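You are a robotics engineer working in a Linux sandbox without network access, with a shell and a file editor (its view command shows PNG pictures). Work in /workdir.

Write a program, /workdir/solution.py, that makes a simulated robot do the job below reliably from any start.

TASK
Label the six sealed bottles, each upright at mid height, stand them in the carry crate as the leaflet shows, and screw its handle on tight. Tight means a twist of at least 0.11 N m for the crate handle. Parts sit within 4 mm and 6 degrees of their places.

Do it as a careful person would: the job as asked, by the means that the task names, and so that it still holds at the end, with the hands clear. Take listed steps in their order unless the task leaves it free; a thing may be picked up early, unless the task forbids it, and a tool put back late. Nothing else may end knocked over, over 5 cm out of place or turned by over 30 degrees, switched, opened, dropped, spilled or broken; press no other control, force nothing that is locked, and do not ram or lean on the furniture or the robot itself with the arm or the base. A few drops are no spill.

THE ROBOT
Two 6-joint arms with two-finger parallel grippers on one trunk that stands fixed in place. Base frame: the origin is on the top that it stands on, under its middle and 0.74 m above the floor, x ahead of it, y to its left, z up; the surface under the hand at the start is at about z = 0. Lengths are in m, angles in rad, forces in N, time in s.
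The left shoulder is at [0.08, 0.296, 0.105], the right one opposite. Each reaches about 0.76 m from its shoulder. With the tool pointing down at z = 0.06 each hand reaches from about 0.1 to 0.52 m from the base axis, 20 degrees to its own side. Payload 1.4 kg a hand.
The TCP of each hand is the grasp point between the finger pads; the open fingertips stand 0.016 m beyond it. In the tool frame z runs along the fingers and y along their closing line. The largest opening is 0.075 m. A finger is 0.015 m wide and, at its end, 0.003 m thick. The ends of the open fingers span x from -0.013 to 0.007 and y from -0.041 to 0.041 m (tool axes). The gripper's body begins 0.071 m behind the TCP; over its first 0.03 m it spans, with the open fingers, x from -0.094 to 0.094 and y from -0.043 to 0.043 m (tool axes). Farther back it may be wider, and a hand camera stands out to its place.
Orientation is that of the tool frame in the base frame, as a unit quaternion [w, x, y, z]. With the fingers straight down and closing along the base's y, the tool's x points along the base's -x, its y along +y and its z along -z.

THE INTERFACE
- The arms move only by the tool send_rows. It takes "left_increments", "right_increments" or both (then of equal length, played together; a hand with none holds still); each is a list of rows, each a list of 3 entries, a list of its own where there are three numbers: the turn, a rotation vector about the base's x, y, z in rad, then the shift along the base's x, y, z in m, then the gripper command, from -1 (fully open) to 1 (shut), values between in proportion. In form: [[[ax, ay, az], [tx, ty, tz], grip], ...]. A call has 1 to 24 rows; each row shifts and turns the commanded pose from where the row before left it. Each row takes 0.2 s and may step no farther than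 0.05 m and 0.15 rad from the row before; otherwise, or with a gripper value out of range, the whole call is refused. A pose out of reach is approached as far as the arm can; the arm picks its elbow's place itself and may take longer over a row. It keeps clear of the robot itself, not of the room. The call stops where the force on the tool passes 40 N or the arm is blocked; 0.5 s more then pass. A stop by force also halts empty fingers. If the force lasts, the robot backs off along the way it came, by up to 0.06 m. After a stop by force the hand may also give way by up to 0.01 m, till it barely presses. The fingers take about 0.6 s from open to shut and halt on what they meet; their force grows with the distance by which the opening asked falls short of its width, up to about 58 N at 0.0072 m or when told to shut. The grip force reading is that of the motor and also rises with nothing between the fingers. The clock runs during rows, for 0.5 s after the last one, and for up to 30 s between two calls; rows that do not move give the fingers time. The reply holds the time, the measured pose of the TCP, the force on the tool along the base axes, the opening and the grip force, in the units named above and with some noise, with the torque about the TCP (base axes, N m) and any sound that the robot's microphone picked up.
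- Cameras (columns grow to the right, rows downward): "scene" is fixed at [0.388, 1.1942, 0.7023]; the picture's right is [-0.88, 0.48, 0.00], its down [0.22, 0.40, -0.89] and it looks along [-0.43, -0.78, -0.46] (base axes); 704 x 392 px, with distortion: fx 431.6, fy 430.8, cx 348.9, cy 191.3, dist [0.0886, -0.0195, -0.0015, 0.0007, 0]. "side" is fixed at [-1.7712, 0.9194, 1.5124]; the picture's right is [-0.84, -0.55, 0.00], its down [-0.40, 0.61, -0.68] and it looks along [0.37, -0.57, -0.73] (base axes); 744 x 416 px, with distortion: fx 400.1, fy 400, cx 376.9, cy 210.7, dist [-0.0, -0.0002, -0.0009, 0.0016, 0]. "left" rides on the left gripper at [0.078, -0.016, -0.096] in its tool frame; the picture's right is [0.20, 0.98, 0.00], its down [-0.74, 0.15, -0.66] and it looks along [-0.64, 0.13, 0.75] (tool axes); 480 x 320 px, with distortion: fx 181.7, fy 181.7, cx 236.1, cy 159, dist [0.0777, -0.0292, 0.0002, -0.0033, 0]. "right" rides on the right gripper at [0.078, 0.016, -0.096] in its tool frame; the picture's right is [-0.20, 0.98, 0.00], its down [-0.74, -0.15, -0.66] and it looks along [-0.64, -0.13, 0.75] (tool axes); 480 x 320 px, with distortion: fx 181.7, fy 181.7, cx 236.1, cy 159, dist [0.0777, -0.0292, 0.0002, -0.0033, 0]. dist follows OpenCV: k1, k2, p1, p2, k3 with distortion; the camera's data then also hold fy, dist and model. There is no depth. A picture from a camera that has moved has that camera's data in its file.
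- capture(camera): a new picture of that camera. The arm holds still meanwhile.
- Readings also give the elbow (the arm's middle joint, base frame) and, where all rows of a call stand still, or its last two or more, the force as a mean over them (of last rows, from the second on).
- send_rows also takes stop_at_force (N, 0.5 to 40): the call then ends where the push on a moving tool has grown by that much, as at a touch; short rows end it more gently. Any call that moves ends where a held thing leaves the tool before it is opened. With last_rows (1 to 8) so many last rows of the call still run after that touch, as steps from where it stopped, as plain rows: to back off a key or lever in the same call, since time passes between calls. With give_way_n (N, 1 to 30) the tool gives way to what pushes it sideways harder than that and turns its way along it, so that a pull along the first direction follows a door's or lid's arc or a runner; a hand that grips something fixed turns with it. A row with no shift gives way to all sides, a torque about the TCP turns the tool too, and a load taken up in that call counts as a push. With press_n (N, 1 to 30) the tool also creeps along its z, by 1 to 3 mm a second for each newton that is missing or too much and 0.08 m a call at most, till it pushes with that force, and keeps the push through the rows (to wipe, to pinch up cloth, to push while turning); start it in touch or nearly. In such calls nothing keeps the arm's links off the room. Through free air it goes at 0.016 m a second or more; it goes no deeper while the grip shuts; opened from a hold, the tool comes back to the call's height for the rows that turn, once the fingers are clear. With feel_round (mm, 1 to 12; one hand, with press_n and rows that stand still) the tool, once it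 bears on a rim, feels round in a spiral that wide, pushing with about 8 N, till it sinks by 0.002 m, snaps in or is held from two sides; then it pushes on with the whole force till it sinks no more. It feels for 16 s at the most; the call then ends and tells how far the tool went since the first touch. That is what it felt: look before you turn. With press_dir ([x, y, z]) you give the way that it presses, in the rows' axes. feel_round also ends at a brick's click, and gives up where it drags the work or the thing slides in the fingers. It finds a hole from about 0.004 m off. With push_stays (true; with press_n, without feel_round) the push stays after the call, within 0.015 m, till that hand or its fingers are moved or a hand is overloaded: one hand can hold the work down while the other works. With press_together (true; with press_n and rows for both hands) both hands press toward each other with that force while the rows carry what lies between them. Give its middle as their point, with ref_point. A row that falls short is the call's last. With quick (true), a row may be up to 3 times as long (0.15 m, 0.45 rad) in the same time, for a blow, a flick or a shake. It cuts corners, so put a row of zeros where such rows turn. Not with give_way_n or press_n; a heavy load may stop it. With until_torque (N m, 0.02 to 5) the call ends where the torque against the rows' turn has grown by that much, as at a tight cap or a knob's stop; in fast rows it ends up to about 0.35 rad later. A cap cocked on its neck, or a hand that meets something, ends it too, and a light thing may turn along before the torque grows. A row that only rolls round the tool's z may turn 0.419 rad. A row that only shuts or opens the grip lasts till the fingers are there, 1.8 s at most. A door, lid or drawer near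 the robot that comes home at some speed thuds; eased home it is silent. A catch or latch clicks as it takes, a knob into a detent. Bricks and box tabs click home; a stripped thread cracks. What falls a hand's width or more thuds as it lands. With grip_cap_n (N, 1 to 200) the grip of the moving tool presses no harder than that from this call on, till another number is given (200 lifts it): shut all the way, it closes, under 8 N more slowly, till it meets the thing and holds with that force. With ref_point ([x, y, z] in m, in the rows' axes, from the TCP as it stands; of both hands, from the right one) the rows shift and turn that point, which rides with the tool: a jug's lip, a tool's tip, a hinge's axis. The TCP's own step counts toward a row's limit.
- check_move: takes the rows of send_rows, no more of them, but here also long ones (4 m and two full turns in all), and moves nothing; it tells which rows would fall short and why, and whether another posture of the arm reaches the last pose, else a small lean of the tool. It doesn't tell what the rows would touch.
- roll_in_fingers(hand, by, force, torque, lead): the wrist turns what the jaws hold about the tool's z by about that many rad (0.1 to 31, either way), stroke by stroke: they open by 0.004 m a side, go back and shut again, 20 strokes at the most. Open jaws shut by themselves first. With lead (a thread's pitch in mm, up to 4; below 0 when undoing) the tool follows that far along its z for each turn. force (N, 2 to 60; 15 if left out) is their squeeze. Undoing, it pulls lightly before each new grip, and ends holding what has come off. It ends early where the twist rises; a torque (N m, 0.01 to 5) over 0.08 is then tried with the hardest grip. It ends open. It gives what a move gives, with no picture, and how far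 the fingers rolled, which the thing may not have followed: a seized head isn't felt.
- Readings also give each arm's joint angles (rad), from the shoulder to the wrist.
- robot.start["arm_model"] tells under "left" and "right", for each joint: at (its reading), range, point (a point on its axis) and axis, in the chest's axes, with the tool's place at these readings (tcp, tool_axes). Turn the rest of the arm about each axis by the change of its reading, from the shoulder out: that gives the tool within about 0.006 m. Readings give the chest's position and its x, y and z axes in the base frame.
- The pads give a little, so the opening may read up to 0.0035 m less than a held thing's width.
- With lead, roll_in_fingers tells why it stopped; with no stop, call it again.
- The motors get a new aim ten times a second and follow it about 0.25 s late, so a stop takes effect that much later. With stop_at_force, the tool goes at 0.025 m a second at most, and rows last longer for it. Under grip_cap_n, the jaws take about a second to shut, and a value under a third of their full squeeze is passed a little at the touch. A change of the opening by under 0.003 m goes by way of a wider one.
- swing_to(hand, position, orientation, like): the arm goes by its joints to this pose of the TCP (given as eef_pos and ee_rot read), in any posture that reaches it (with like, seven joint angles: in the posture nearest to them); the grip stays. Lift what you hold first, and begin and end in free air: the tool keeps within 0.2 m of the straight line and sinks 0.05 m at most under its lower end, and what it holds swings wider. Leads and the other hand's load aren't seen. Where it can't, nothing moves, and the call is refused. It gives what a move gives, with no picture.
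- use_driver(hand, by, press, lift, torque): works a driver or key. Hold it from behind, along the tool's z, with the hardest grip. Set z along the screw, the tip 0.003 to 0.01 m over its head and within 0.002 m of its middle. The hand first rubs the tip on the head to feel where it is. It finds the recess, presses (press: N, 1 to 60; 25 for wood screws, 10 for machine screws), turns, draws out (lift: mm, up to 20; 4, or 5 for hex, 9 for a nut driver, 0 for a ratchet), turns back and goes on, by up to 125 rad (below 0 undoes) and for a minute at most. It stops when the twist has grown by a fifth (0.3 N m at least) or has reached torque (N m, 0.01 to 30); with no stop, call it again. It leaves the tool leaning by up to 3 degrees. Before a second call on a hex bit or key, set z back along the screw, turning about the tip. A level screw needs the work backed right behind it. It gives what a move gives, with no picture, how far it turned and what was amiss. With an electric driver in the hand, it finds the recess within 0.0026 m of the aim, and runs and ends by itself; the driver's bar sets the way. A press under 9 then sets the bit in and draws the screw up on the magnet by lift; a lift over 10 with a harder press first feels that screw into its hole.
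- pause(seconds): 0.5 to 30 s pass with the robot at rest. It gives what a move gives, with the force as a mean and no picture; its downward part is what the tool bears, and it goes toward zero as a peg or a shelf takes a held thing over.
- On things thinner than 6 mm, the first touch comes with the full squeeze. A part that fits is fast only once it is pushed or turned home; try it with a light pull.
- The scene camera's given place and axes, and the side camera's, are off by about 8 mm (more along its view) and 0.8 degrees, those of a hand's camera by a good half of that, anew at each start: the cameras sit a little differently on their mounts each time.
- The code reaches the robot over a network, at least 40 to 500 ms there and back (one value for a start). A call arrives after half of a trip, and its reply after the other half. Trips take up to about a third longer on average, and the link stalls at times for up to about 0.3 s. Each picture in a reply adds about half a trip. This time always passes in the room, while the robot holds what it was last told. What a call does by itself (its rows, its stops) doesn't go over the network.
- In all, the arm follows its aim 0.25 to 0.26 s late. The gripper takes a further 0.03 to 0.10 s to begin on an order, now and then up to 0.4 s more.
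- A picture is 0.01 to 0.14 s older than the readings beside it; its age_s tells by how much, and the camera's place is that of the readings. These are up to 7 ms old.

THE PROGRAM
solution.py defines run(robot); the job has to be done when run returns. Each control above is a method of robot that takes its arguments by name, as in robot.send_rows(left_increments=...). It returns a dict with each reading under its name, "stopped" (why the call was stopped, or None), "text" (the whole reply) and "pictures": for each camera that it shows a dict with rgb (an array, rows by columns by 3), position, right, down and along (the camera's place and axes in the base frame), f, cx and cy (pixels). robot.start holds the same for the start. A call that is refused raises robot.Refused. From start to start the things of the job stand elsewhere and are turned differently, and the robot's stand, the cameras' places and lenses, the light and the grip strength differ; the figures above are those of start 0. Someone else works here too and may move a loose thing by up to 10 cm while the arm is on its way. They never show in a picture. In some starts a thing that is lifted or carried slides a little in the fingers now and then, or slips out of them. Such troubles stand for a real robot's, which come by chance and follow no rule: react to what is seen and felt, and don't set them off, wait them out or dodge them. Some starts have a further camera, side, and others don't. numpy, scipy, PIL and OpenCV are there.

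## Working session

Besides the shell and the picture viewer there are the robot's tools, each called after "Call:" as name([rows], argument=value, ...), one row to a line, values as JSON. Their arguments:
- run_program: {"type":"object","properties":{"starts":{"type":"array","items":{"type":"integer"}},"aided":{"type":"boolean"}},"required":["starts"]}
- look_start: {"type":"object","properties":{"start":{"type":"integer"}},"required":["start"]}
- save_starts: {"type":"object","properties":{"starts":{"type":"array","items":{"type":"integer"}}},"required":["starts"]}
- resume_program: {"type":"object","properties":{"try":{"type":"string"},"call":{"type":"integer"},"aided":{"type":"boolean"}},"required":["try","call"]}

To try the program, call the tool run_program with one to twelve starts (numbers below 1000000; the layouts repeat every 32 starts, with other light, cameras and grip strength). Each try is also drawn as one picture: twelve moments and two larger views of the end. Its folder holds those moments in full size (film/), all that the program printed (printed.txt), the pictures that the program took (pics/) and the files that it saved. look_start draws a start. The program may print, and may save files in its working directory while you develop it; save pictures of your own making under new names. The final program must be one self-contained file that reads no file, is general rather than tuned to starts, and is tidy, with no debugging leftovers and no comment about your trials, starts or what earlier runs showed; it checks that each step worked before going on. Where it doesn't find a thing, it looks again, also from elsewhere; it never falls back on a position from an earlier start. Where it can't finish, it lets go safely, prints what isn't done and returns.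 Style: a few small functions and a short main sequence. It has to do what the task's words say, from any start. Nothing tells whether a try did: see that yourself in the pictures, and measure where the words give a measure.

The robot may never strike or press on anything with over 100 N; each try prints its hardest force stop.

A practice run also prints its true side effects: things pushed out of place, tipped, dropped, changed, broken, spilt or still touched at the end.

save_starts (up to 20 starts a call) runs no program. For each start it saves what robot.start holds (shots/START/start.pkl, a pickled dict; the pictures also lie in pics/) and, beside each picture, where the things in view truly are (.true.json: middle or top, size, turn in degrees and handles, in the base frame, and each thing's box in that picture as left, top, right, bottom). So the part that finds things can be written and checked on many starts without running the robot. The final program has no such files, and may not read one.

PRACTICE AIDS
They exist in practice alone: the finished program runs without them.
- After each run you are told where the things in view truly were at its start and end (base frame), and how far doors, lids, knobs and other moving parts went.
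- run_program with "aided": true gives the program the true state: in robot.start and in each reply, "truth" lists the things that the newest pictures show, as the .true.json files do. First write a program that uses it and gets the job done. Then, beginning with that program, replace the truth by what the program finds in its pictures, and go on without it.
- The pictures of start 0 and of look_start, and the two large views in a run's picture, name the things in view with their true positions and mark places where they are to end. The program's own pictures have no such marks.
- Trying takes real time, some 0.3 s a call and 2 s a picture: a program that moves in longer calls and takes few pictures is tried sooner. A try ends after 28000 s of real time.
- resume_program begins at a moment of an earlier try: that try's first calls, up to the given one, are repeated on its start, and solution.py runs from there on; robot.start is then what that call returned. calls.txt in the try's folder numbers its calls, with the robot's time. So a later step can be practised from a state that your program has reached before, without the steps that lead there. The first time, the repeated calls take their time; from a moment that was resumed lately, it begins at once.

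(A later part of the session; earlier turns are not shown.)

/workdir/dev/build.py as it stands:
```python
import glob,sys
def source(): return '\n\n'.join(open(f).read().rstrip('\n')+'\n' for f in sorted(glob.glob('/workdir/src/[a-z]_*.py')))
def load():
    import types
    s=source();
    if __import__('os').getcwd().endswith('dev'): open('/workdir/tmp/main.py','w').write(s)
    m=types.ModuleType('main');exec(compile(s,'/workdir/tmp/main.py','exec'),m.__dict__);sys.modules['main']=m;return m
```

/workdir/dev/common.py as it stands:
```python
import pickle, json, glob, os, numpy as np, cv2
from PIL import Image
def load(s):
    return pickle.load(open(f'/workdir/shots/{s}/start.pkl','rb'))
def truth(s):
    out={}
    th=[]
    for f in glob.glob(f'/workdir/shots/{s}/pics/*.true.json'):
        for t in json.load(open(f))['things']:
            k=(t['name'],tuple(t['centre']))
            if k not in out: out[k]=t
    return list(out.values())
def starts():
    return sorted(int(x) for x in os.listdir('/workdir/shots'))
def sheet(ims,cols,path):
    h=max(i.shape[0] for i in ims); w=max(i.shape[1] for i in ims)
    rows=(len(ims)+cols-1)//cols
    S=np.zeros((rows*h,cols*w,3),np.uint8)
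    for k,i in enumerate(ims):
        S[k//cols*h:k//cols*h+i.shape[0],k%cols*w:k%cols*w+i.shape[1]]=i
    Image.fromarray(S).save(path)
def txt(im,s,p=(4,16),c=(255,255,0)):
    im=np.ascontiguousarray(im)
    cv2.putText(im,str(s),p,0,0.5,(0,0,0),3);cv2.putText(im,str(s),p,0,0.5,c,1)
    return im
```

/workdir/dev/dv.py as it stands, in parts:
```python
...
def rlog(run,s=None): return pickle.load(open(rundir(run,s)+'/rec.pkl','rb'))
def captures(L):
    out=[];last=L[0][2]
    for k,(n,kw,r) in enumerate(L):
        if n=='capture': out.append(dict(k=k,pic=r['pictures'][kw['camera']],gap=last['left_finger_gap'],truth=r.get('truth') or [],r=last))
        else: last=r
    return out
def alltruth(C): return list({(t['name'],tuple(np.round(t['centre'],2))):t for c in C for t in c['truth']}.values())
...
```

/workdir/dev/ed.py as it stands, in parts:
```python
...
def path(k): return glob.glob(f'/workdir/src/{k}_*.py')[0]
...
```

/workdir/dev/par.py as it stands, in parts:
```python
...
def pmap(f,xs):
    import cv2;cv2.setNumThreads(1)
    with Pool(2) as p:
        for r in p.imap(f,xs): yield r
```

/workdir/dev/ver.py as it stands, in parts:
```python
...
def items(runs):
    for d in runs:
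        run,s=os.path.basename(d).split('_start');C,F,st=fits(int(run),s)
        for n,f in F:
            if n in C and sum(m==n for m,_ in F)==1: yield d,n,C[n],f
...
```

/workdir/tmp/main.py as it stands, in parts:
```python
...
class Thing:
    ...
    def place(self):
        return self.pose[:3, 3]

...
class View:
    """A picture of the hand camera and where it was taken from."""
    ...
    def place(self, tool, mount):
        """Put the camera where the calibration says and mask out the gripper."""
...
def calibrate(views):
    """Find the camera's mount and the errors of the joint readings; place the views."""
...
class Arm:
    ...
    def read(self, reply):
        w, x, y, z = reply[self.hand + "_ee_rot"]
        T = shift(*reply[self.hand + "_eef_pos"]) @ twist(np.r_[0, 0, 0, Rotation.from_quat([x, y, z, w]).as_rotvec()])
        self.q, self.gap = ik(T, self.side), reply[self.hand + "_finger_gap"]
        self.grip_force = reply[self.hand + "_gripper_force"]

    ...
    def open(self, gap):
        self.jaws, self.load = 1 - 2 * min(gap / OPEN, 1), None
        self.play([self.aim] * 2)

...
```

```bash
cd /workdir; cat dev/harness.py; cat dev/ov.py; cat dev/rs.sh; cat dev/ctx.sh; cat solution.py | head -20; ls runs/038_start300000 | head -20
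```

```text
"""dev harness: logs skills against the truth, saves the state before each skill for resume_program"""
import sys,io,os,pickle,traceback,time,functools
import build,rec
M=build.load()
from main import *
np.set_printoptions(precision=1,suppress=True,linewidth=170)
SH=dict(BOTTLE=BOTTLE,LABEL=LABEL,RACK=RACK,CRADLE=CRADLE,CRATE=CRATE,HANDLE=HANDLE,STAND=STAND,**{f'S{k}':s for k,s in enumerate(SLOTS)})
NAME={BOTTLE:'sealed bottle',CRADLE:'bottle cradle',CRATE:'carry crate',HANDLE:'crate handle',RACK:'sticky label',LABEL:'sticky label',STAND:'handle stand'}
class P(pickle.Pickler):
    def persistent_id(s,o):
        if isinstance(o,rec.Rec): return 'robot'
        return next((k for k,v in SH.items() if v is o),None)
def dumps(o): f=io.BytesIO();P(f).dump(o);return f.getvalue()
def loads(b,robot=None):
    u=pickle.Unpickler(io.BytesIO(b));u.persistent_load=lambda k:robot if k=='robot' else SH[k];return u.load()
G=Plan(robot=None,base=0,states={},f=None,notes=[])
def n(): return G.base+len(G.robot.log)-1
def log(*a): print(*a,file=G.f,flush=True)
def nearest(name,p):
    T=[t for t in G.robot.truth or [] if t['name']==name]
    return min(T,key=lambda t:np.linalg.norm(t['centre']-p)) if T else None
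def err(thing):
    p=thing.middle
    t=nearest(NAME[thing.shape],p)
    if t is None or thing.shape is RACK: return ''
    return 'err %s z %.1f tilt %s yaw %.1f/%s'%(1000*(p-t['centre'])[:2],1000*t['centre'][2],t.get('tilt'),heading(thing.pose[:3,0])/DEG,t['yaw'])
def hook(name,after=None,before=None,obj=M):
    f=getattr(obj,name)
    @functools.wraps(f)
    def g(*a,**k):
        if G.robot is None: return f(*a,**k)
        if before: before(*a,**k)
        r=f(*a,**k)
        if after: after(r,*a,**k)
        return r
    setattr(obj,name,g)
def mark(name):
    def b(arm,table,*a,**k):
        G.arm,G.table=arm,table
        if name.endswith('_step'): G.states[n()]=dumps((arm,table))
        else: log(f'[{n()} t{G.robot.last["clock"]:.0f}] {name}',*(['r %.2f az %.0f'%(reach(x.middle),bearing(x.middle)/DEG) for x in a if isinstance(x,Thing)]))
    hook(name,before=b)
for nm in 'survey labelling_step crating_step handle_step pick_up raise_up carry_to_cradle stand_down lay_in_cradle take_label stick_label put_in_crate take_handle mount_handle tighten let_go put_back'.split():
    if hasattr(M,nm): mark(nm)
def a_fit(r,views,thing,others,parts=None,*a,**k):
    move,hits=r[:2]
    moved=Thing(thing.shape,move@thing.pose)
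    log(f'   {n()} fit {NAME[thing.shape].split()[-1]} views {len(views)} move',1000*(moved.middle-thing.middle),'rot',step_between(np.eye(4),move)[1]/DEG,'hits %.2f'%hits,err(moved))
    G.notes.append((n(),'fit',dumps((thing.shape,thing.pose,move,parts,[(o.shape,o.pose) for o in others],views[0].tool,views[0].pose))))
hook('fit_thing',a_fit)
hook('share',lambda r,views,hue,*a,**k: log('      share',hue,'%.2f'%r) if sys._getframe(2).f_code.co_name=='locate' else None)
def a_label(r,views,bottle,*a,**k):
    t=nearest('sticky label',bottle.point(.025,0,.075));b=nearest('sealed bottle',bottle.middle)
    s=''
    if t and b:
        d=np.array(t['centre'])-b['centre'];s='true height %.1f spin err %.1f'%(78.5+1000*d@bottle.pose[:3,2],np.arctan2(d@bottle.pose[:3,1],d@bottle.pose[:3,0])/DEG)+' radial %.1f'%(1000*np.hypot(d@bottle.pose[:3,1],d@bottle.pose[:3,0]))
    log(f'   {n()} label',r and round(1000*r,1),s)
hook('find_label',a_label)
hook('take',lambda r,arm,*a,**k:log(f'   {n()} gap %.1f > %.1f'%(1000*arm.load.width,1000*arm.gap)),obj=Arm)
hook('lower_in',lambda r,arm,path:log(f'   {n()} lower_in',r))
hook('sink',lambda r,arm,h,d:log(f'   {n()} sink {d} {r:.4f}'))
hook('turn_bar',lambda r,arm,*a:log(f'   {n()} turn_bar',r,arm.grip_force,G.robot.last['left_moment']))
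hook('settle',lambda r,arm,T,*a,**k:log(f'   {n()} settle',1000*step_between(T,arm.pose)[0],step_between(T,arm.pose)[1]/DEG,'pitch %.0f'%(np.arccos(-T[2,2])/DEG)),obj=Arm)
hook('play',lambda r,arm,*a,**k:r and log(f'   {n()} STOP',r,''),obj=Arm)
def b_load(arm,*a,**k): G.l0=arm.load.pose
hook('check_load',lambda r,arm,*a,**k:log(f'   {n()} load',1000*step_between(G.l0,arm.load.pose)[0],step_between(G.l0,arm.load.pose)[1]/DEG,err(Thing(arm.load.shape,arm.pose@arm.load.pose))),b_load)
hook('calibrate',lambda r,*a:log('   offsets',r[0]/DEG,'mount',1000*(r[1]-MOUNT)[:3,3]))
def mode_b():
    sv=M.survey
    def survey(arm,table,*a):
        sv(arm,table,*a)
        for b in table.bottles: b.labelled=b.spin_known=True
        table.slots=list(SLOTS)
    M.survey=survey
    def fl(views,bottle,*a,**k): bottle.spin_known=True;return .075
    M.find_label=fl
def strip_test():
    tb=M.turn_bar
    def turn_bar(arm,entry,angle):
        r=tb(arm,entry,angle)
        if r and G.table.stalls==1:
            T=arm.target
            for k in range(1,16):
                arm.play([arm.joints(T@turn(2,.03*k))]*2);L=G.robot.last;h=[t for t in L['truth'] if t['name'] in('crate handle','carry crate')]
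                log('   strip %d lag %.3f'%(k,arm.aim[5]-arm.q[5]),L['left_moment'],arm.grip_force,arm.gap,[t['yaw'] for t in h],[l for l in L['text'].split('\n') if 'crack' in l])
        return r
    M.turn_bar=turn_bar
def main(robot,body=None,resume=None):
    import re
    st=re.search(r'_start(\d+)',os.getcwd());G.start=st=int(st.group(1)) if st else 0
    if 100000<=st<300000: mode_b()
    if 200000<=st<400000: strip_test()
    G.robot=robot=rec.Rec(robot);G.f=open('log.txt','w');log(os.getcwd())
    M.print=lambda *a:(log(f'   {n()} PRINT',*a),str(a[0]).startswith(('setback','not done','done')) and print(n(),*a))
    try:
        if resume:
            import glob
            d=glob.glob(f'/workdir/runs/{resume[0]}*')[0];G.base=resume[1]
            G.arm,G.table=loads(pickle.load(open(d+'/states.pkl','rb'))[0][resume[1]],robot)
            body(robot,G.arm,G.table)
        else: (body or M.run)(robot)
        print('ran to the end at call',n(),'t',robot.last['clock'])
    except Exception as e:
        tb=traceback.extract_tb(e.__traceback__);print(repr(e),'call',n(),'>'.join(f'{f.name}:{f.lineno}' for f in tb[1:] if f.name!='g'))
        try: robot.capture(camera='left');robot.capture(camera='scene')
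        except Exception: pass
    finally:
        robot.save();pickle.dump((G.states,G.notes,G.base),open('states.pkl','wb'));G.f.close()
def steps(robot,arm,table):
    while M.labelling_step(arm,table) or M.crating_step(arm,table) or M.handle_step(arm,table): pass
"""ov.py run s:call ... : fitted edges (red) over the picture; SC scale, CR crop"""
from show import *
ims=[];sc=float(os.environ.get('SC',1.3));cr=eval(os.environ.get('CR','None'))
for a in sys.argv[2:]:
    s,call=a.split(':');call=int(call);C,F,st=fits(int(sys.argv[1]),s);f=[x for n,x in F if n==call]
    if f:
        shape,pose,move,parts,others,tool,cam=f[0];v=mkview(C[call],tool,cam);O=[harness.Thing(s,p) for s,p in others];parts=parts or [(shape,np.eye(4))]
        E=[carried(move@pose,model_edges(v,parts,move@pose,O))[::2]]
        if os.environ.get('LD'): E=[carried(others[-1][1],model_edges(v,[(others[-1][0],np.eye(4))],others[-1][1],[]))]
        im=overlay(v,E,sc,cr,cols=((255,0,0),))
    else: im=overlay(View(C[call]['pic'],.07),[],sc,cr)
    ims.append(txt(im,a))
sheet(ims,int(os.environ.get('N',2)),'/workdir/tmp/a.png')
#!/bin/bash
# rs.sh [try call [body]]
if [ -z "$1" ]; then A=""; else A=",harness.${3:-steps},('$1',$2)"; fi
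printf "import sys; sys.path.insert(0,'/workdir/dev')\nimport harness\ndef run(robot): harness.main(robot$A)\n" > /workdir/solution.py
cd /workdir/dev; python -c "import harness"
#!/bin/bash
# ctx.sh run start [lines before]: the lines before each setback
grep -v "views 19" /workdir/runs/$(printf %03d $1)_start$2/log.txt | cut -c1-160 | grep -B${3:-5} "setback"
import sys; sys.path.insert(0,'/workdir/dev')
import harness
def run(robot): harness.main(robot)
calls.txt
film
film.png
log.txt
pics
printed.txt
rec.pkl
solution.py
states.pkl
```

```bash
cd /workdir; cut -c1-170 runs/038_start300000/log.txt | head -50; PYTHONPATH=$PYTHONPATH:dev python dev/ov.py 38 300000:59 300000:102 300000:145 300008:92
```

```text
/workdir/runs/038_start300000
[3 t5] survey
   offsets [-0.   0.2  0.9  0.7  1.1 -0.7] mount [-9.  -2.2  6. ]
   42 fit crate views 19 move [-2.2 -1.8 -0.4] rot [-0.5  0.9 -2.2] hits 0.51 err [ 0.8 -3.8] z 31.0 tilt 0 yaw 87.8/-92.0
   42 fit crate views 19 move [ 0.1 -3.  -0.9] rot [ 0.   1.  -2.3] hits 0.43 err [ -0.9 -61. ] z 31.0 tilt 0 yaw 87.7/-92.0
   42 fit cradle views 19 move [-2.8  2.3  3.2] rot [-0.7  0.7  0.5] hits 0.54 err [-1.8 -2.7] z 18.0 tilt 0 yaw -89.5/-90.0
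   42 fit cradle views 19 move [ 1.1 -0.3  0.5] rot [ 0.1 -0.2  0.4] hits 0.24 err [-1.9 30.7] z 18.0 tilt 0 yaw 90.4/-90.0
   42 fit label views 19 move [1.8 2.  0.4] rot [-0.1  0.4  1.7] hits 0.29 
   42 fit label views 19 move [-4.7  0.1  1.1] rot [-0.2  0.3 -2.4] hits 0.23 
   42 fit label views 19 move [ 2.1  1.  -1.8] rot [ 0.4  0.3 -0.1] hits 0.11 
   42 fit handle views 19 move [-0.5  0.7 -3.1] rot [0.1 0.2 0.5] hits 0.36 err [-2.5  2.7] z 88.0 tilt 0 yaw 120.5/-59.0
   42 fit handle views 19 move [ 1.7 -0.2 -1. ] rot [ 0.1 -0.3  6.1] hits 0.29 err [-16.3  33.8] z 88.0 tilt 0 yaw 116.1/-59.0
   42 fit bottle views 19 move [ 1.1  0.  -0.7] rot [ 0.2 -0.1 -0. ] hits 0.54 err [1.1 1. ] z 79.0 tilt 0 yaw -0.0/7.0
   42 fit bottle views 19 move [ 9.6  3.5 -5. ] rot [ 0.4 -0.2 -0. ] hits 0.58 err [5.6 1.5] z 79.0 tilt 0 yaw -0.0/98.0
   42 fit bottle views 19 move [ 2.2 -0.9 -4.5] rot [ 0.1 -0.4  0. ] hits 0.53 err [ 6.2 -0.9] z 79.0 tilt 0 yaw -0.0/102.0
   42 fit bottle views 19 move [-0.1 -3.8  0.5] rot [-0.   0.4  0. ] hits 0.51 err [ 0.9 -1.8] z 79.0 tilt 0 yaw -0.0/50.0
   42 fit bottle views 19 move [-1.5 -2.8 -0.2] rot [ 0.4  0.5 -0. ] hits 0.27 err [-2.5 -2.8] z 79.0 tilt 0 yaw 0.0/95.0
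   42 fit bottle views 19 move [ 3.2 -3.2  2.2] rot [-0.   0.3 -0. ] hits 0.34 err [-0.8 -1.2] z 79.0 tilt 0 yaw -0.0/-57.0
[42 t41] pick_up
   44 fit bottle views 1 move [ 4.3 -3.4  1.1] rot [-0.   0.2  0. ] hits 0.46 err [ 3.5 -4.6] z 79.0 tilt 0 yaw -0.0/-57.0
      share table 0.00
   45 settle [ 0.   0.3 -0.3] [-0.1 -0.1 -0. ] pitch 30
   48 gap 31.7 > 31.7
[48 t83] lay_in_cradle r 0.17 az -41
   50 load [-0.2 -0.7 -2.9] [ 0.4 -0.9 -0. ] err [-0.7 -2.7] z 126.0 tilt 24 yaw -45.0/-105.0
   50 fit cradle views 1 move [-2.7  0.1  0. ] rot [-0.  -0.  -0.5] hits 0.47 err [-4.5 -2.7] z 18.0 tilt 0 yaw -90.0/-90.0
      share table 0.00
   52 settle [-0.6 -0.2 -1.7] [ 0.2  0.3 -0.1] pitch 3
[57 t104] take_label
   59 fit label views 1 move [ 5.   8.4 -0.7] rot [ 0.1 -0.  -0.1] hits 0.20 
   59 PRINT setback: a thing is not where it was
[59 t110] let_go
[61 t113] survey
   offsets [ 0.   0.1  0.6  1.   1.3 -0.4] mount [-8.8 -2.2  6.1]
   100 fit crate views 19 move [ 1.   1.6 -0.4] rot [-0.5  0.9  0.5] hits 0.53 err [ 1.9 -2.2] z 31.0 tilt 0 yaw 88.3/-92.0
   100 fit crate views 19 move [ 3.  -0.2 -0.6] rot [-0.5  0.9 -1.7] hits 0.53 err [ 2.  -2.2] z 31.0 tilt 0 yaw 88.3/-92.0
   100 fit crate views 19 move [ 0.6 -2.1 -1.4] rot [-0.5  0.2 -1.4] hits 0.33 err [75.6 -4.1] z 31.0 tilt 0 yaw 88.6/-92.0
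   100 fit cradle views 19 move [3.5 0.8 2.5] rot [-0.2  0.2  0.1] hits 0.43 err [-0.9 -1.8] z 18.0 tilt 0 yaw -89.9/-90.0
   100 fit cradle views 19 move [ 2.7  1.8 -2.6] rot [-0.4  0.1  0.1] hits 0.31 err [-0.3 -7.2] z 18.0 tilt 0 yaw -89.9/-90.0
   100 fit cradle views 19 move [ 2.3 -1.1 -1.2] rot [-0.1  0.   1.2] hits 0.16 err [-0.7 25.9] z 18.0 tilt 0 yaw -88.8/-90.0
   100 fit label views 19 move [-2.3  3.5  1.9] rot [-0.2 -0.   1.2] hits 0.27 
   100 fit label views 19 move [2.5 1.6 1.1] rot [-0.4  0.3  1.8] hits 0.29 
   100 fit label views 19 move [-0.3 -0.  -0.3] rot [-0.8  0.3  0.4] hits 0.26 
   100 fit label views 19 move [1.7 0.9 0.7] rot [ 0.  -0.   0.5] hits 0.23 
   100 fit handle views 19 move [ 8.9 -9.1 -1.9] rot [-0.3  0.5  1.7] hits 0.56 err [ 6.5 -6.3] z 88.0 tilt 0 yaw 122.2/-59.0
   100 fit handle views 19 move [  8.4 -12.3  -2.2] rot [-0.4  0.4  1.9] hits 0.52 err [ 6.4 -6.3] z 88.0 tilt 0 yaw 121.9/-59.0
   100 fit handle views 19 move [ 2.2 -0.5  4.1] rot [-0.3  0.3  0.3] hits 0.32 err [ 20.2 -26.5] z 88.0 tilt 0 yaw 125.3/-59.0
   100 fit bottle views 19 move [ 0.6  0.1 -1.1] rot [ 0.4 -0.   0. ] hits 0.46 err [0.6 1.1] z 79.0 tilt 0 yaw -0.0/7.0
   100 fit bottle views 19 move [ 7.3  4.  -4.4] rot [ 0.3 -0.3  0. ] hits 0.55 err [3.3 2. ] z 79.0 tilt 0 yaw -0.0/98.0
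   100 fit bottle views 19 move [ 2.7  0.5 -3.6] rot [ 0.1  0.3 -0. ] hits 0.55 err [2.7 0.5] z 79.0 tilt 0 yaw 0.0/102.0
```

View /workdir/tmp/a.png

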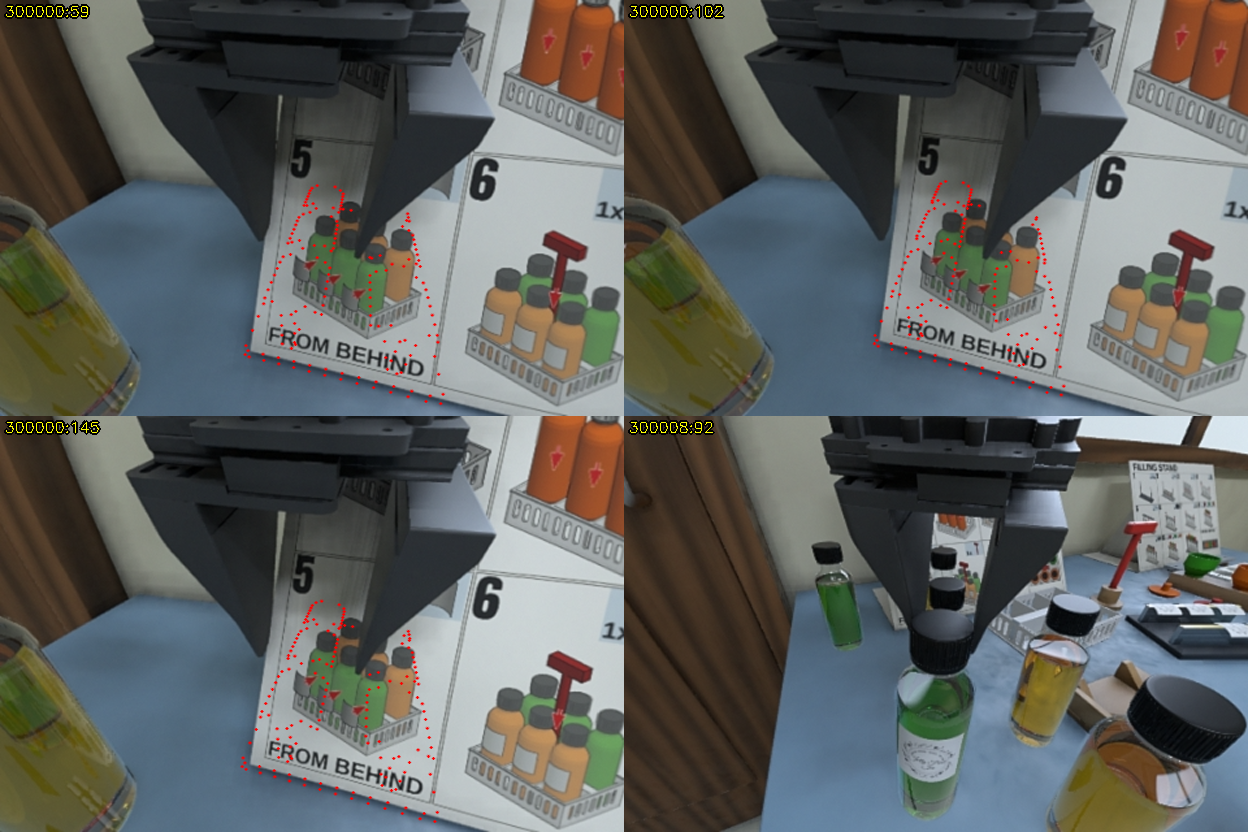

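```bash
cd /workdir; cat dev/room.py; cat dev/show.py; cat dev/evaldet.py | head -60; ls dev
```

```text
"""room.py run starts: survey pictures warped to level planes"""
from ev import *
ims=[]
for s in sys.argv[2:]:
    C=captures(rlog(int(sys.argv[1]),s))[:19];V=[View(c['pic'],c['gap']) for c in C];calibrate(V)
    G=np.stack(np.meshgrid(np.arange(-.3,1.1,.004),np.arange(1.3,-.5,-.004)),-1)
    for z in eval(os.environ.get('Z','(0,)')):
        P=np.dstack([G,np.full(G.shape[:2],z)]);S=[]
        for v in V:
            at=v.project(P).astype(np.float32);im=cv2.remap(v.smooth,at,None,1);im[(cv2.remap(v.clear,at,None,1)<.9)|(apply(v.back,P)[...,2]<.02)]=np.nan;S.append(im)
        im=np.nan_to_num(np.nanmedian(S,0)).astype(np.uint8).copy()
        for x in np.arange(0,1.1,.1):
            for y in np.arange(0,1.3,.1): cv2.circle(im,(int((x+.3)/.004),int((1.3-y)/.004)),1+(abs(x-.5)+abs(y-.5)<.01)*2,(255,0,0),-1)
        ims.append(txt(im,f'{s} {z}'))
sheet(ims,3,'/workdir/tmp/a.png')
"""show.py run start call... : overlay of fitted edges (magenta=prior, green=fit)"""
import harness,sys,build
build.load=lambda:harness.M
from dv import *
def fits(run,s=None):
    d=rundir(run,s);L=pickle.load(open(d+'/rec.pkl','rb'));st,notes,base=pickle.load(open(d+'/states.pkl','rb'))
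    C={c['k']+base:c for c in captures(L)}
    return C,[(n,harness.loads(b)) for n,k,b in notes if k=='fit'],st
def mkview(c,tool,pose):
    v=View(c['pic'],c['gap']);v.place(tool,inv(tool)@pose);return v
if __name__=='__main__':
    run=int(sys.argv[1]);C,F,st=fits(run,None if sys.argv[2]=='-' else sys.argv[2]);ims=[]
    sc=float(os.environ.get('SC',1.6))
    for call in map(int,sys.argv[3:]):
        f=[x for n,x in F if n==call]
        if f:
            shape,pose,move,parts,others,tool,cam=f[0];v=mkview(C[call],tool,cam);O=[harness.Thing(s,p) for s,p in others];parts=parts or [(shape,np.eye(4))]
            im=overlay(v,[carried(P,model_edges(v,parts,P,O)) for P in (pose,move@pose)][0 if os.environ.get('PR') else 1:],sc,cols=((255,0,255),(0,255,0))[0 if os.environ.get('PR') else 1:])
        else:
            im=C[call]['pic']['rgb'];im=cv2.resize(im,(int(480*sc),int(320*sc)))[::-1,::-1]
        ims.append(txt(im,call))
    sheet(ims,2 if len(ims)>1 else 1,'/workdir/tmp/a.png')
from par import *
from dv import *
import sys
def err(P,t,dy,sym):
    d=np.hypot(*(P[:2,3]-t['centre'][:2]));a=((heading(P[:3,0])/DEG-t['yaw']-dy+sym/2)%sym-sym/2);return d,a
def one(s):
    t00=time.time();V,T,off,mount=sviews(s);t0=time.time();top=Overhead(V);o=f'{s}'
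    lb=named(T,'sticky label');rk=dict(centre=np.mean([t['centre'] for t in lb],0),yaw=lb[0]['yaw'])
    for nm,f,t,sym,sh in[] if os.environ.get('B') else [('R',rack_guesses,[rk],180,RACK),('H',handle_guesses,named(T,'crate handle'),180,HANDLE),('K',crate_guesses,named(T,'carry crate'),180,CRATE),('C',cradle_guesses,named(T,'bottle cradle'),360,CRADLE)]:
        G=f(top);d,a=err(G[0],t[0],0,sym);o+=' %s %.0f %.0f'%(nm,d*1000,a)+('!!' if d>.02 or abs(a)>15 else '')
    t1=time.time();B=named(T,'sealed bottle');G=find_bottles(top)
    ok=lambda b:min(np.linalg.norm(b.point(z=.0785)-t['centre']) for t in B)*1000
    o+='|'+' '.join('%.0f%s(%.0f)'%(b.score*100,'L' if b.pose[2,2]<.5 else '',ok(b)) for b in G)+' nx %.0f'%(G[-1].next*100)
    return o+' %.0f+%.0f+%.0fs'%(t0-t00,t1-t0,time.time()-t1)
for l in pmap(one,[int(a) for a in sys.argv[1:]] or list(SV)): print(l)
__pycache__
ba.py
build.py
cal2.py
cal3.py
cols.py
common.py
crops.py
ctx.sh
dry.py
dv.py
ed.py
errfit.py
ev.py
evalcal.py
evaldet.py
evl.py
evs.py
fa.py
fb.py
fit009.py
geom.py
harness.py
ins.py
ins2.py
kin.py
kin0.py
ld.py
lib.py
mklay.py
mo.py
outline_fit.py
outline_fit2.py
ov.py
par.py
pk.py
plan.py
pri.py
rd.py
rec.py
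room.py
rs.sh
show.py
survey028.py
sv.py
t1.py
t10.py
t11.py
t12.py
t13.py
t14.py
t15.py
t16.py
t17.py
t18.py
t19.py
t2.py
t20.py
t21.py
t3.py
t4.py
t5.py
t6.py
t7.py
t8.py
t9.py
topv.py
truecal.py
truecal2.py
ver.py
view.py
vis.py
```

View /workdir/start0/pics/000_scene.png

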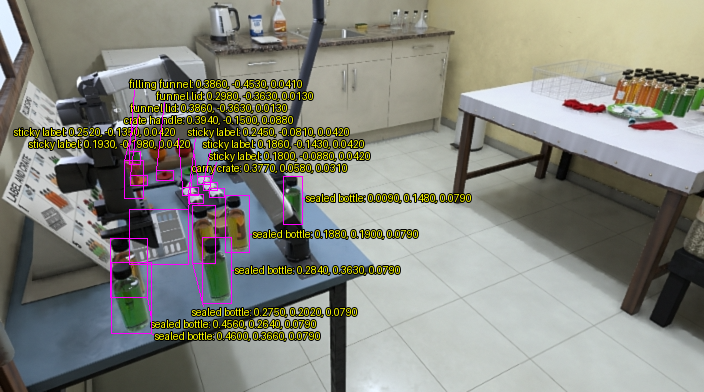

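```bash
cd /workdir; cat dev/ev.py dev/dv.py dev/par.py; PYTHONPATH=$PYTHONPATH:dev Z="(0.006,0.045)" python dev/room.py 38 300000
```

```text
"""ev.py runs: refit all close views; error against the truth by reach"""
from ver import *
def colour_of(v,pose):
    return max(('amber','green'),key=lambda c:bottle_evidence([v],[v.clear],c,pose[None])[0]+share(v,c,apply(pose,BOTTLE.bulk[0].core())))
def one(d):
    out=[]
    for _,n,c,(shape,pose,move,parts,others,tool,cam) in items([d]):
        if shape is RACK or (shape is not BOTTLE and not os.environ.get('ALL')): continue
        v=mkview(c,tool,cam);O=[Thing(s,p) for s,p in others];th=Thing(shape,pose,colour_of(v,move@pose) if shape is BOTTLE else None)
        m,h=fit_thing([v],th,O,parts);T=named(c['truth'],NAME[shape])
        if not T: continue
        t=min(T,key=lambda t:np.linalg.norm(t['centre']-th.middle));R=turn(2,-bearing(th.middle))[:3,:3]
        top=[0,0,.149] if shape is BOTTLE and th.upright else shape.middle
        tc=np.array(t['centre'])+([0,0,.0705] if shape is BOTTLE and th.upright else 0)
        out.append((NAME[shape].split()[-1]+('' if pose[2,2]>.7 else 'L'),os.path.basename(d)[:3]+':'+d.split('start')[1],n,reach(tool[:3,3]),np.arccos(-tool[2,2])/DEG,h,1000*R@(apply(m@pose,top)-tc),1000*R@(apply(move@pose,top)-tc),R@step_between(np.eye(4),m)[1]/DEG))
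    return out
if __name__=='__main__':
    R=sum(pmap(one,sum((sorted(glob.glob(f'/workdir/runs/{r}_*')) for r in sys.argv[1:]),[])),[]);pickle.dump(R,open('../tmp/ev.pkl','wb'))
    np.set_printoptions(precision=1)
    for nm in sorted({r[0] for r in R}):
        for lo,hi in((0,.2),(.2,.3),(.3,.38),(.38,.45),(.45,.7)):
            X=[r for r in R if r[0]==nm and lo<=r[3]<hi]
            if X: E=np.array([r[6] for r in X]);print(nm,lo,len(X),'err',E.mean(0),E.std(0),'rot',np.mean([r[8] for r in X],0),'hits',np.percentile([100*r[5] for r in X],[0,10,50]))
    for r in sorted(R,key=lambda r:r[5])[:10]: print(r[0],r[1],r[2],'r%.2f p%.0f h%.2f'%r[3:6],r[6],r[7])
    print()
    for r in sorted(R,key=lambda r:-np.linalg.norm(r[6]-r[7]))[:10]: print(r[0],r[1],r[2],'r%.2f p%.0f h%.2f'%r[3:6],r[6],r[7])
import build;M=build.load()
from main import *
import pickle,glob,os,time
from common import sheet,txt
np.set_printoptions(precision=2,suppress=True,linewidth=170)
def rundir(run,s=None): return sorted(glob.glob(f'/workdir/runs/{run:03d}_start{"*" if s is None else s}'))[0]
def rlog(run,s=None): return pickle.load(open(rundir(run,s)+'/rec.pkl','rb'))
def captures(L):
    out=[];last=L[0][2]
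    for k,(n,kw,r) in enumerate(L):
        if n=='capture': out.append(dict(k=k,pic=r['pictures'][kw['camera']],gap=last['left_finger_gap'],truth=r.get('truth') or [],r=last))
        else: last=r
    return out
def alltruth(C): return list({(t['name'],tuple(np.round(t['centre'],2))):t for c in C for t in c['truth']}.values())
SV={int(d.split('start')[1]):d for d in sorted(glob.glob('/workdir/runs/031_*')+glob.glob('/workdir/runs/036_*'))}
def sviews(s,fresh=False):
    C=captures(pickle.load(open(SV[s]+'/rec.pkl','rb')))[:len(OUTLOOKS)];V=[View(c['pic'],c['gap']) for c in C];f=f'/workdir/tmp/cal3_{s}.pkl'
    if fresh or not os.path.exists(f):
        off,mount=calibrate(V);pickle.dump((off,mount,[v.tool for v in V]),open(f,'wb'))
    off,mount,own=pickle.load(open(f,'rb'))
    for v,o in zip(V,own): v.place(o,mount)
    return V,alltruth(C),off,mount
def tpose(t,dy=0): return on_table(*t['centre'][:2],(t['yaw']+dy)*DEG)
def named(T,n): return [t for t in T if t['name']==n]
def overlay(v,pts=(),sc=2,crop=None,mask=False,cols=((255,0,255),(0,255,0),(255,255,0),(0,255,255))):
    im=v.rgb.copy()
    if mask: im[v.clear<.5]//=2
    im=cv2.resize(im,None,fx=sc,fy=sc,interpolation=cv2.INTER_CUBIC)
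    for k,P in enumerate(pts):
        if len(P)==0: continue
        for u in (v.project(P[:,:3]) if P.shape[1]>2 else P): cv2.circle(im,tuple((((u+.5)*sc-.5)*8).round().astype(int).tolist()),7,cols[k%len(cols)],-1,16,3)
    im=im[::-1,::-1]
    if crop: im=im[int(crop[1]*sc):int(crop[3]*sc),int(crop[0]*sc):int(crop[2]*sc)]
    return np.ascontiguousarray(im)
def vis_edges(v,shape,T,others=()):
    E=carried(T,shape.edges(apply(inv(T),v.eye)));return E[v.shows(E[:,:3],others)]
import os
os.environ['OMP_NUM_THREADS']=os.environ['OPENBLAS_NUM_THREADS']='1'
from multiprocessing import Pool
def pmap(f,xs):
    import cv2;cv2.setNumThreads(1)
    with Pool(2) as p:
        for r in p.imap(f,xs): yield r/workdir/dev/room.py:11: RuntimeWarning: All-NaN slice encountered
  im=np.nan_to_num(np.nanmedian(S,0)).astype(np.uint8).copy()
```

View /workdir/tmp/a.png

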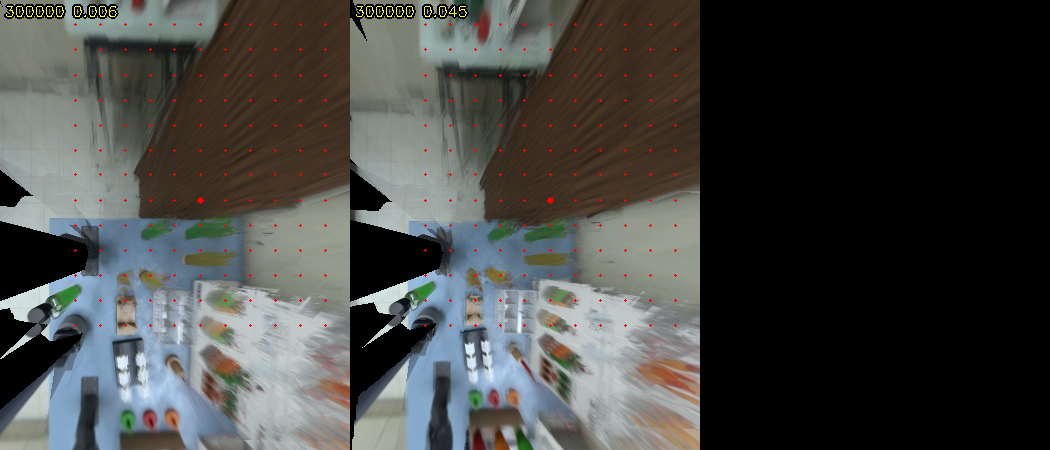

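```bash
cd /workdir; ls -d runs/03[1-8]_* | tr '\n' ' '; cat > dev/sur.py <<'EOF'
"""all recorded surveys with cached calibration"""
from par import *
from dv import *
import re
def surveys(runs=None):
    out=[]
    for d in sorted(glob.glob('/workdir/runs/0*_start*')):
        r=int(os.path.basename(d)[:3])
        if r<31 or (runs and r not in runs) or not os.path.exists(d+'/rec.pkl'): continue
        if r==31: out.append((d,0));continue
        if not os.path.exists(d+'/log.txt'): continue
        t=open(d+'/log.txt').read()
        if os.path.exists(d+'/states.pkl') and pickle.load(open(d+'/states.pkl','rb'))[2]: continue
        out+=[(d,int(m)) for m in re.findall(r'\[(\d+) t\d+\] survey\n   offsets',t)]
    return out
def name(k): return os.path.basename(k[0]).replace('_start',':')+':%d'%k[1]
def load(k):
    f='/workdir/tmp/sv_%s.pkl'%name(k).replace(':','_')
    if not os.path.exists(f):
        C=[c for c in captures(pickle.load(open(k[0]+'/rec.pkl','rb'))) if c['k']>k[1]][:16 if '031_' in k[0] else 19]
        V=[View(c['pic'],c['gap']) for c in C];off,mount=calibrate(V)
        pickle.dump(([(c['pic'],c['gap']) for c in C],[v.tool for v in V],off,mount,alltruth(C)),open(f,'wb'))
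    P,tools,off,mount,T=pickle.load(open(f,'rb'));V=[View(*p) for p in P]
    for v,o in zip(V,tools): v.place(o,mount)
    return V,T,off,mount
if __name__=='__main__':
    S=surveys();print(len(S))
    def one(k): load(k);return name(k)
    print(*pmap(one,S))
EOF
cd dev; time python sur.py; df -h /workdir | tail -1
```

```text
runs/031_start0 runs/031_start34 runs/031_start36 runs/031_start37 runs/031_start40 runs/031_start42 runs/031_start46 runs/031_start51 runs/031_start55 runs/031_start62 runs/031_start63 runs/031_start72 runs/032_start34 runs/033_start34 runs/034_start34 runs/035_start34 runs/036_start100002 runs/036_start100003 runs/036_start100007 runs/036_start200004 runs/036_start200005 runs/036_start200006 runs/037_start100009 runs/037_start100010 runs/037_start100011 runs/037_start200002 runs/037_start200003 runs/037_start200007 runs/038_start300000 runs/038_start300008 runs/038_start400003 runs/038_start400012 runs/038_start400023 runs/038_start400031 111
Still running in the background as job /tmp/bash_jobs.1000/257e8610d51b (pid 9960).
```

```bash
cd /workdir; grep -H "STOP" runs/03[6-8]_*/log.txt | grep -v torque | cut -c6-150; cat dev/rec.py; for d in runs/038_*; do tail -1 $d/calls.txt | cut -c1-100; cat $d/printed.txt | tail -3; done
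```

```text
036_start200006/log.txt:   189 STOP stopped in row 1 (left hand): the force on the tool passed its limit at 40 N (the readings are from after the
037_start100010/log.txt:   608 STOP out of reach clock: 1355.8
037_start200002/log.txt:   690 STOP stopped in row 4 (left hand): the held thing left the tool; the commanded pose is now the measured one clock:
038_start300008/log.txt:   128 STOP stopped in row 8 (left hand): the held thing left the tool; the commanded pose is now the measured one 
038_start400012/log.txt:   222 STOP stopped in row 13 (left hand): the held thing left the tool; the commanded pose is now the measured one 
038_start400023/log.txt:   596 STOP stopped in row 19 (left hand): the held thing left the tool; the commanded pose is now the measured one 
"""dev wrapper: records every call so that a run can be replayed offline"""
import pickle,time
class Rec:
    def __init__(s,robot): s.robot=robot;s.start=robot.start;s.Refused=robot.Refused;s.log=[('start',{},dict(robot.start))];s.truth=robot.start.get('truth');s.last=robot.start
    def __getattr__(s,name):
        def call(**kw):
            r=getattr(s.robot,name)(**kw);s.log.append((name,kw,r))
            if r.get('truth') is not None and name=='capture': s.truth=r['truth']
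            if name!='capture': s.last=r
            return r
        return call
    def save(s): pickle.dump(s.log,open('rec.pkl','wb'))
363 650.6 s send_rows
360 setback: a thing is not where it was
363 not done: 6 bottles to label, 6 bottles to crate, 1 handle to screw tight
ran to the end at call 363 t 650.6
473 890.5 s send_rows
469 setback: the grip missed
473 not done: 5 bottles to label, 6 bottles to crate, 1 handle to screw tight
ran to the end at call 473 t 890.5
903 2015.4 s send_rows
780 setback: a thing is not where it was
903 done
ran to the end at call 903 t 2015.4
875 2083.7 s send_rows
556 setback: a label is out of sight
875 done
ran to the end at call 875 t 2083.7
1387 3073.7 s send_rows
1383 setback: a thing is not where it was
1387 not done: 1 handle to screw tight
ran to the end at call 1387 t 3073.7
689 1402.8 s send_rows
686 setback: no bare bottle can be got at
689 not done: 1 bottles to label, 6 bottles to crate, 1 handle to screw tight
ran to the end at call 689 t 1402.8
```

```bash
cd /workdir; cat > dev/tr.py <<'EOF'
"""tr.py run start first last name : readings and the truth of the nearest thing of that name, call by call"""
from dv import *
import sys
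L=rlog(int(sys.argv[1]),sys.argv[2]);np.set_printoptions(precision=1)
for k in range(int(sys.argv[3]),int(sys.argv[4])+1):
    n,kw,r=L[k]
    if n!='capture': last=r
    p=np.array(last['left_eef_pos']);T=[t for t in r.get('truth') or [] if sys.argv[5] in t['name']]
    t=min(T,key=lambda t:np.linalg.norm(t['centre']-p)) if T else None
    print(k,n[:4],len(kw.get('left_increments',[])),{a:b for a,b in kw.items() if a not in('left_increments','camera')},'t%.1f'%last['clock'],1000*p,'gap %.1f F %.1f'%(1000*last['left_finger_gap'],last['left_gripper_force']),t and (1000*np.array(t['centre']),t['yaw'],t.get('tilt')),(r.get('stopped') or '')[:70],[l for l in r['text'].split('\n') if 'sound' in l or 'hear' in l])
EOF
cd dev; python tr.py 38 300008 120 131 label; echo; python tr.py 38 400012 215 226 label; echo; python tr.py 38 400023 589 600 label; echo;  python tr.py 37 200002 686 692 bottle
```

```text
120 send 5 {} t251.8 [274.4  -3.3  52.1] gap 49.3 F 0.0 (array([271.,  -5.,  42.]), 158.0, 0)  []
121 send 2 {} t252.8 [273.5  -3.1  48. ] gap 49.3 F 0.1 (array([271.,  -5.,  42.]), 158.0, 0)  []
122 send 1 {'grip_cap_n': 5} t255.1 [273.2  -3.8  45.1] gap 36.7 F 7.9 (array([271.,  -5.,  42.]), 159.0, 0)  []
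123 send 3 {} t256.3 [273.2  -3.8  45.1] gap 36.7 F 8.1 (array([271.,  -5.,  42.]), 159.0, 0)  []
124 send 8 {} t258.5 [274.2  -4.1  83.1] gap 36.7 F 8.3 (array([272.,  -6.,  79.]), 159.0, 1)  []
125 send 21 {} t263.3 [253.4 160.5 118. ] gap 36.7 F 8.0 (array([250., 158., 116.]), 180.0, 1)  []
126 capt 0 {} t263.3 [253.4 160.5 118. ] gap 36.7 F 8.0 (array([250., 158., 116.]), 180.0, 1)  []
127 send 17 {} t267.6 [252.6 230.1  89.4] gap 36.7 F 8.1 (array([251., 227.,  87.]), -180.0, 1)  []
128 send 12 {} t269.6 [253.2 229.1  88.4] gap 26.1 F 0.1 (array([254., 228.,  85.]), 177.0, 65) stopped in row 8 (left hand): the held thing left the tool; the comman []
129 send 2 {} t270.8 [253.3 229.5  88.5] gap 37.9 F 0.1 (array([238., 229.,  82.]), 0.0, 116)  []
130 send 6 {} t272.6 [253.6 228.8 129.7] gap 37.9 F 0.0 (array([186., 222.,   4.]), -29.0, 177)  []
131 send 23 {} t277.8 [155.3 151.3 238.5] gap 37.9 F 0.0 (array([186., 222.,   4.]), -29.0, 180)  []

215 send 18 {} t450.9 [295.2 484.8 190.8] gap 65.8 F 0.1 (array([217., 505.,  75.]), -16.0, 90)  []
216 capt 0 {} t450.9 [295.2 484.8 190.8] gap 65.8 F 0.1 (array([217., 505.,  75.]), -16.0, 90)  []
217 send 15 {} t455.3 [315.5 499.9 150.2] gap 65.8 F 0.0 (array([217., 505.,  75.]), -16.0, 90)  []
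218 send 12 {} t458.4 [315.6 498.1 148.1] gap 65.8 F 0.0 (array([217., 505.,  75.]), -16.0, 90)  []
219 send 1 {'grip_cap_n': 60} t460.0 [315.5 498.3 148.2] gap 31.6 F 54.1 (array([217., 505.,  75.]), -16.0, 90)  []
220 send 3 {} t461.3 [315.5 498.3 148.2] gap 31.6 F 54.1 (array([217., 505.,  75.]), -16.0, 90)  []
221 send 3 {} t462.6 [312.5 495.7 160.4] gap 31.6 F 53.7 (array([217., 505.,  75.]), -16.0, 90)  []
222 send 24 {} t466.0 [336.  249.4 339.5] gap 0.1 F 39.1 (array([325.,  40.,  42.]), 167.0, 0) stopped in row 13 (left hand): the held thing left the tool; the comma ['heard: thud']
223 send 2 {} t467.3 [336.4 250.8 339.8] gap 12.0 F 0.1 (array([325.,  40.,  42.]), 167.0, 0)  []
224 send 6 {} t469.4 [335.8 250.  386.2] gap 12.0 F 0.1 (array([325.,  40.,  42.]), 167.0, 0)  []
225 send 17 {} t473.5 [102.4 149.4 235.7] gap 12.0 F 0.1 (array([235., -52.,  42.]), 167.0, 0)  []
226 send 2 {} t475.0 [102.2 149.2 235.8] gap 75.0 F 0.1 (array([235., -52.,  42.]), 167.0, 0)  []


686 send 15 {} t1631.1 [435.1 426.7 191.7] gap 45.5 F 0.5 (array([461., 431.,  83.]), -69.0, 0)  []
687 send 12 {} t1634.2 [434.9 427.6 192.6] gap 45.4 F 1.0 (array([461., 431.,  83.]), -69.0, 0)  []
688 send 12 {} t1637.3 [435.  427.3 193.7] gap 45.4 F 0.5 (array([461., 431.,  83.]), -69.0, 0)  []
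689 send 2 {} t1638.8 [429.5 425.9 192. ] gap 28.5 F 6.9 (array([461., 431.,  83.]), -69.0, 0)  []
690 send 24 {'until_torque': 0.17} t1640.2 [428.2 425.4 193.2] gap 28.5 F 0.6 (array([461., 431.,  83.]), -69.0, 0) stopped in row 4 (left hand): the held thing left the tool; the comman []
691 send 2 {} t1641.8 [429.2 425.6 192.3] gap 28.1 F 2.2 (array([461., 431.,  83.]), -69.0, 0)  []
692 send 2 {} t1642.9 [429.2 425.5 192.1] gap 28.0 F 2.3 (array([461., 431.,  82.]), -69.0, 0)  []Traceback (most recent call last):
  File "/workdir/dev/tr.py", line 8, in <module>
    p=np.array(last['left_eef_pos']);T=[t for t in r.get('truth') or [] if sys.argv[5] in t['name']]
               ^^^^
NameError: name 'last' is not defined. Did you mean: 'list'?
```

```bash
cd /workdir/dev; sed -i 's/^for k in range/last=L[0][2]\nfor k in range/' tr.py; python tr.py 38 400023 590 600 label;python tr.py 38 400023 595 598 bottle; python tr.py 38 400012 221 226 bottle; cat /tmp/bash_jobs.1000/257e8610d51b/stdout | tail -2 | cut -c1-300; ls ../tmp/sv_* | wc -l
```

```text
590 send 14 {} t1224.3 [285.5 361.7 158.4] gap 65.8 F 0.1 (array([257., 367.,  81.]), -105.0, 90)  []
591 send 12 {} t1227.3 [282.  364.8 145.5] gap 65.8 F 0.0 (array([257., 367.,  81.]), -105.0, 90)  []
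592 send 12 {} t1230.3 [281.8 366.2 147.4] gap 65.8 F 0.1 (array([257., 367.,  81.]), -105.0, 90)  []
593 send 1 {'grip_cap_n': 60} t1231.3 [281.9 365.9 147.4] gap 31.9 F 57.6 (array([257., 367.,  81.]), -105.0, 90)  []
594 send 3 {} t1232.5 [281.9 365.9 147.4] gap 31.9 F 57.9 (array([257., 367.,  82.]), -105.0, 90)  []
595 send 3 {} t1233.6 [280.4 364.9 161.9] gap 31.9 F 57.8 (array([254., 366.,  96.]), -105.0, 89)  []
596 send 19 {} t1238.0 [231.3  77.7 272.8] gap 0.3 F 43.1 (array([347.,  37.,  86.]), -180.0, 90) stopped in row 19 (left hand): the held thing left the tool; the comma ['heard: thud']
597 send 2 {} t1239.2 [231.2  77.5 272.9] gap 11.9 F 0.0 (array([347.,  37.,  86.]), -180.0, 90)  []
598 send 6 {} t1241.0 [233.2  75.8 318.4] gap 11.9 F 0.0 (array([347.,  37.,  86.]), -180.0, 90)  []
599 send 11 {} t1244.2 [133.8 143.2 242.8] gap 11.9 F 0.0 (array([347.,  37.,  86.]), -180.0, 90)  []
600 send 2 {} t1245.6 [133.8 143.2 243. ] gap 74.8 F 0.1 (array([347.,  37.,  86.]), -180.0, 90)  []
595 send 3 {} t1233.6 [280.4 364.9 161.9] gap 31.9 F 57.8 (array([275., 361.,  93.]), 115.0, 1)  []
596 send 19 {} t1238.0 [231.3  77.7 272.8] gap 0.3 F 43.1 (array([346.,  16.,  83.]), 104.0, 0) stopped in row 19 (left hand): the held thing left the tool; the comma ['heard: thud']
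597 send 2 {} t1239.2 [231.2  77.5 272.9] gap 11.9 F 0.0 (array([346.,  16.,  83.]), 104.0, 0)  []
598 send 6 {} t1241.0 [233.2  75.8 318.4] gap 11.9 F 0.0 (array([346.,  16.,  83.]), 104.0, 0)  []
221 send 3 {} t462.6 [312.5 495.7 160.4] gap 31.6 F 53.7 (array([300., 489.,  91.]), 141.0, 1)  []
222 send 24 {} t466.0 [336.  249.4 339.5] gap 0.1 F 39.1 (array([402., 350.,  79.]), -26.0, 0) stopped in row 13 (left hand): the held thing left the tool; the comma ['heard: thud']
223 send 2 {} t467.3 [336.4 250.8 339.8] gap 12.0 F 0.1 (array([402., 350.,  79.]), -26.0, 0)  []
224 send 6 {} t469.4 [335.8 250.  386.2] gap 12.0 F 0.1 (array([402., 350.,  79.]), -26.0, 0)  []
225 send 17 {} t473.5 [102.4 149.4 235.7] gap 12.0 F 0.1 (array([254., 198.,  18.]), -90.0, 0)  []
226 send 2 {} t475.0 [102.2 149.2 235.8] gap 75.0 F 0.1 (array([254., 198.,  18.]), -90.0, 0)  []
runs/031_start0 runs/031_start34 runs/031_start36 runs/031_start37 runs/031_start40 runs/031_start42 runs/031_start46 runs/031_start51 runs/031_start55 runs/031_start62 runs/031_start63 runs/031_start72 runs/032_start34 runs/033_start34 runs/034_start34 runs/035_start34 runs/036_start100002 runs/036
107
```

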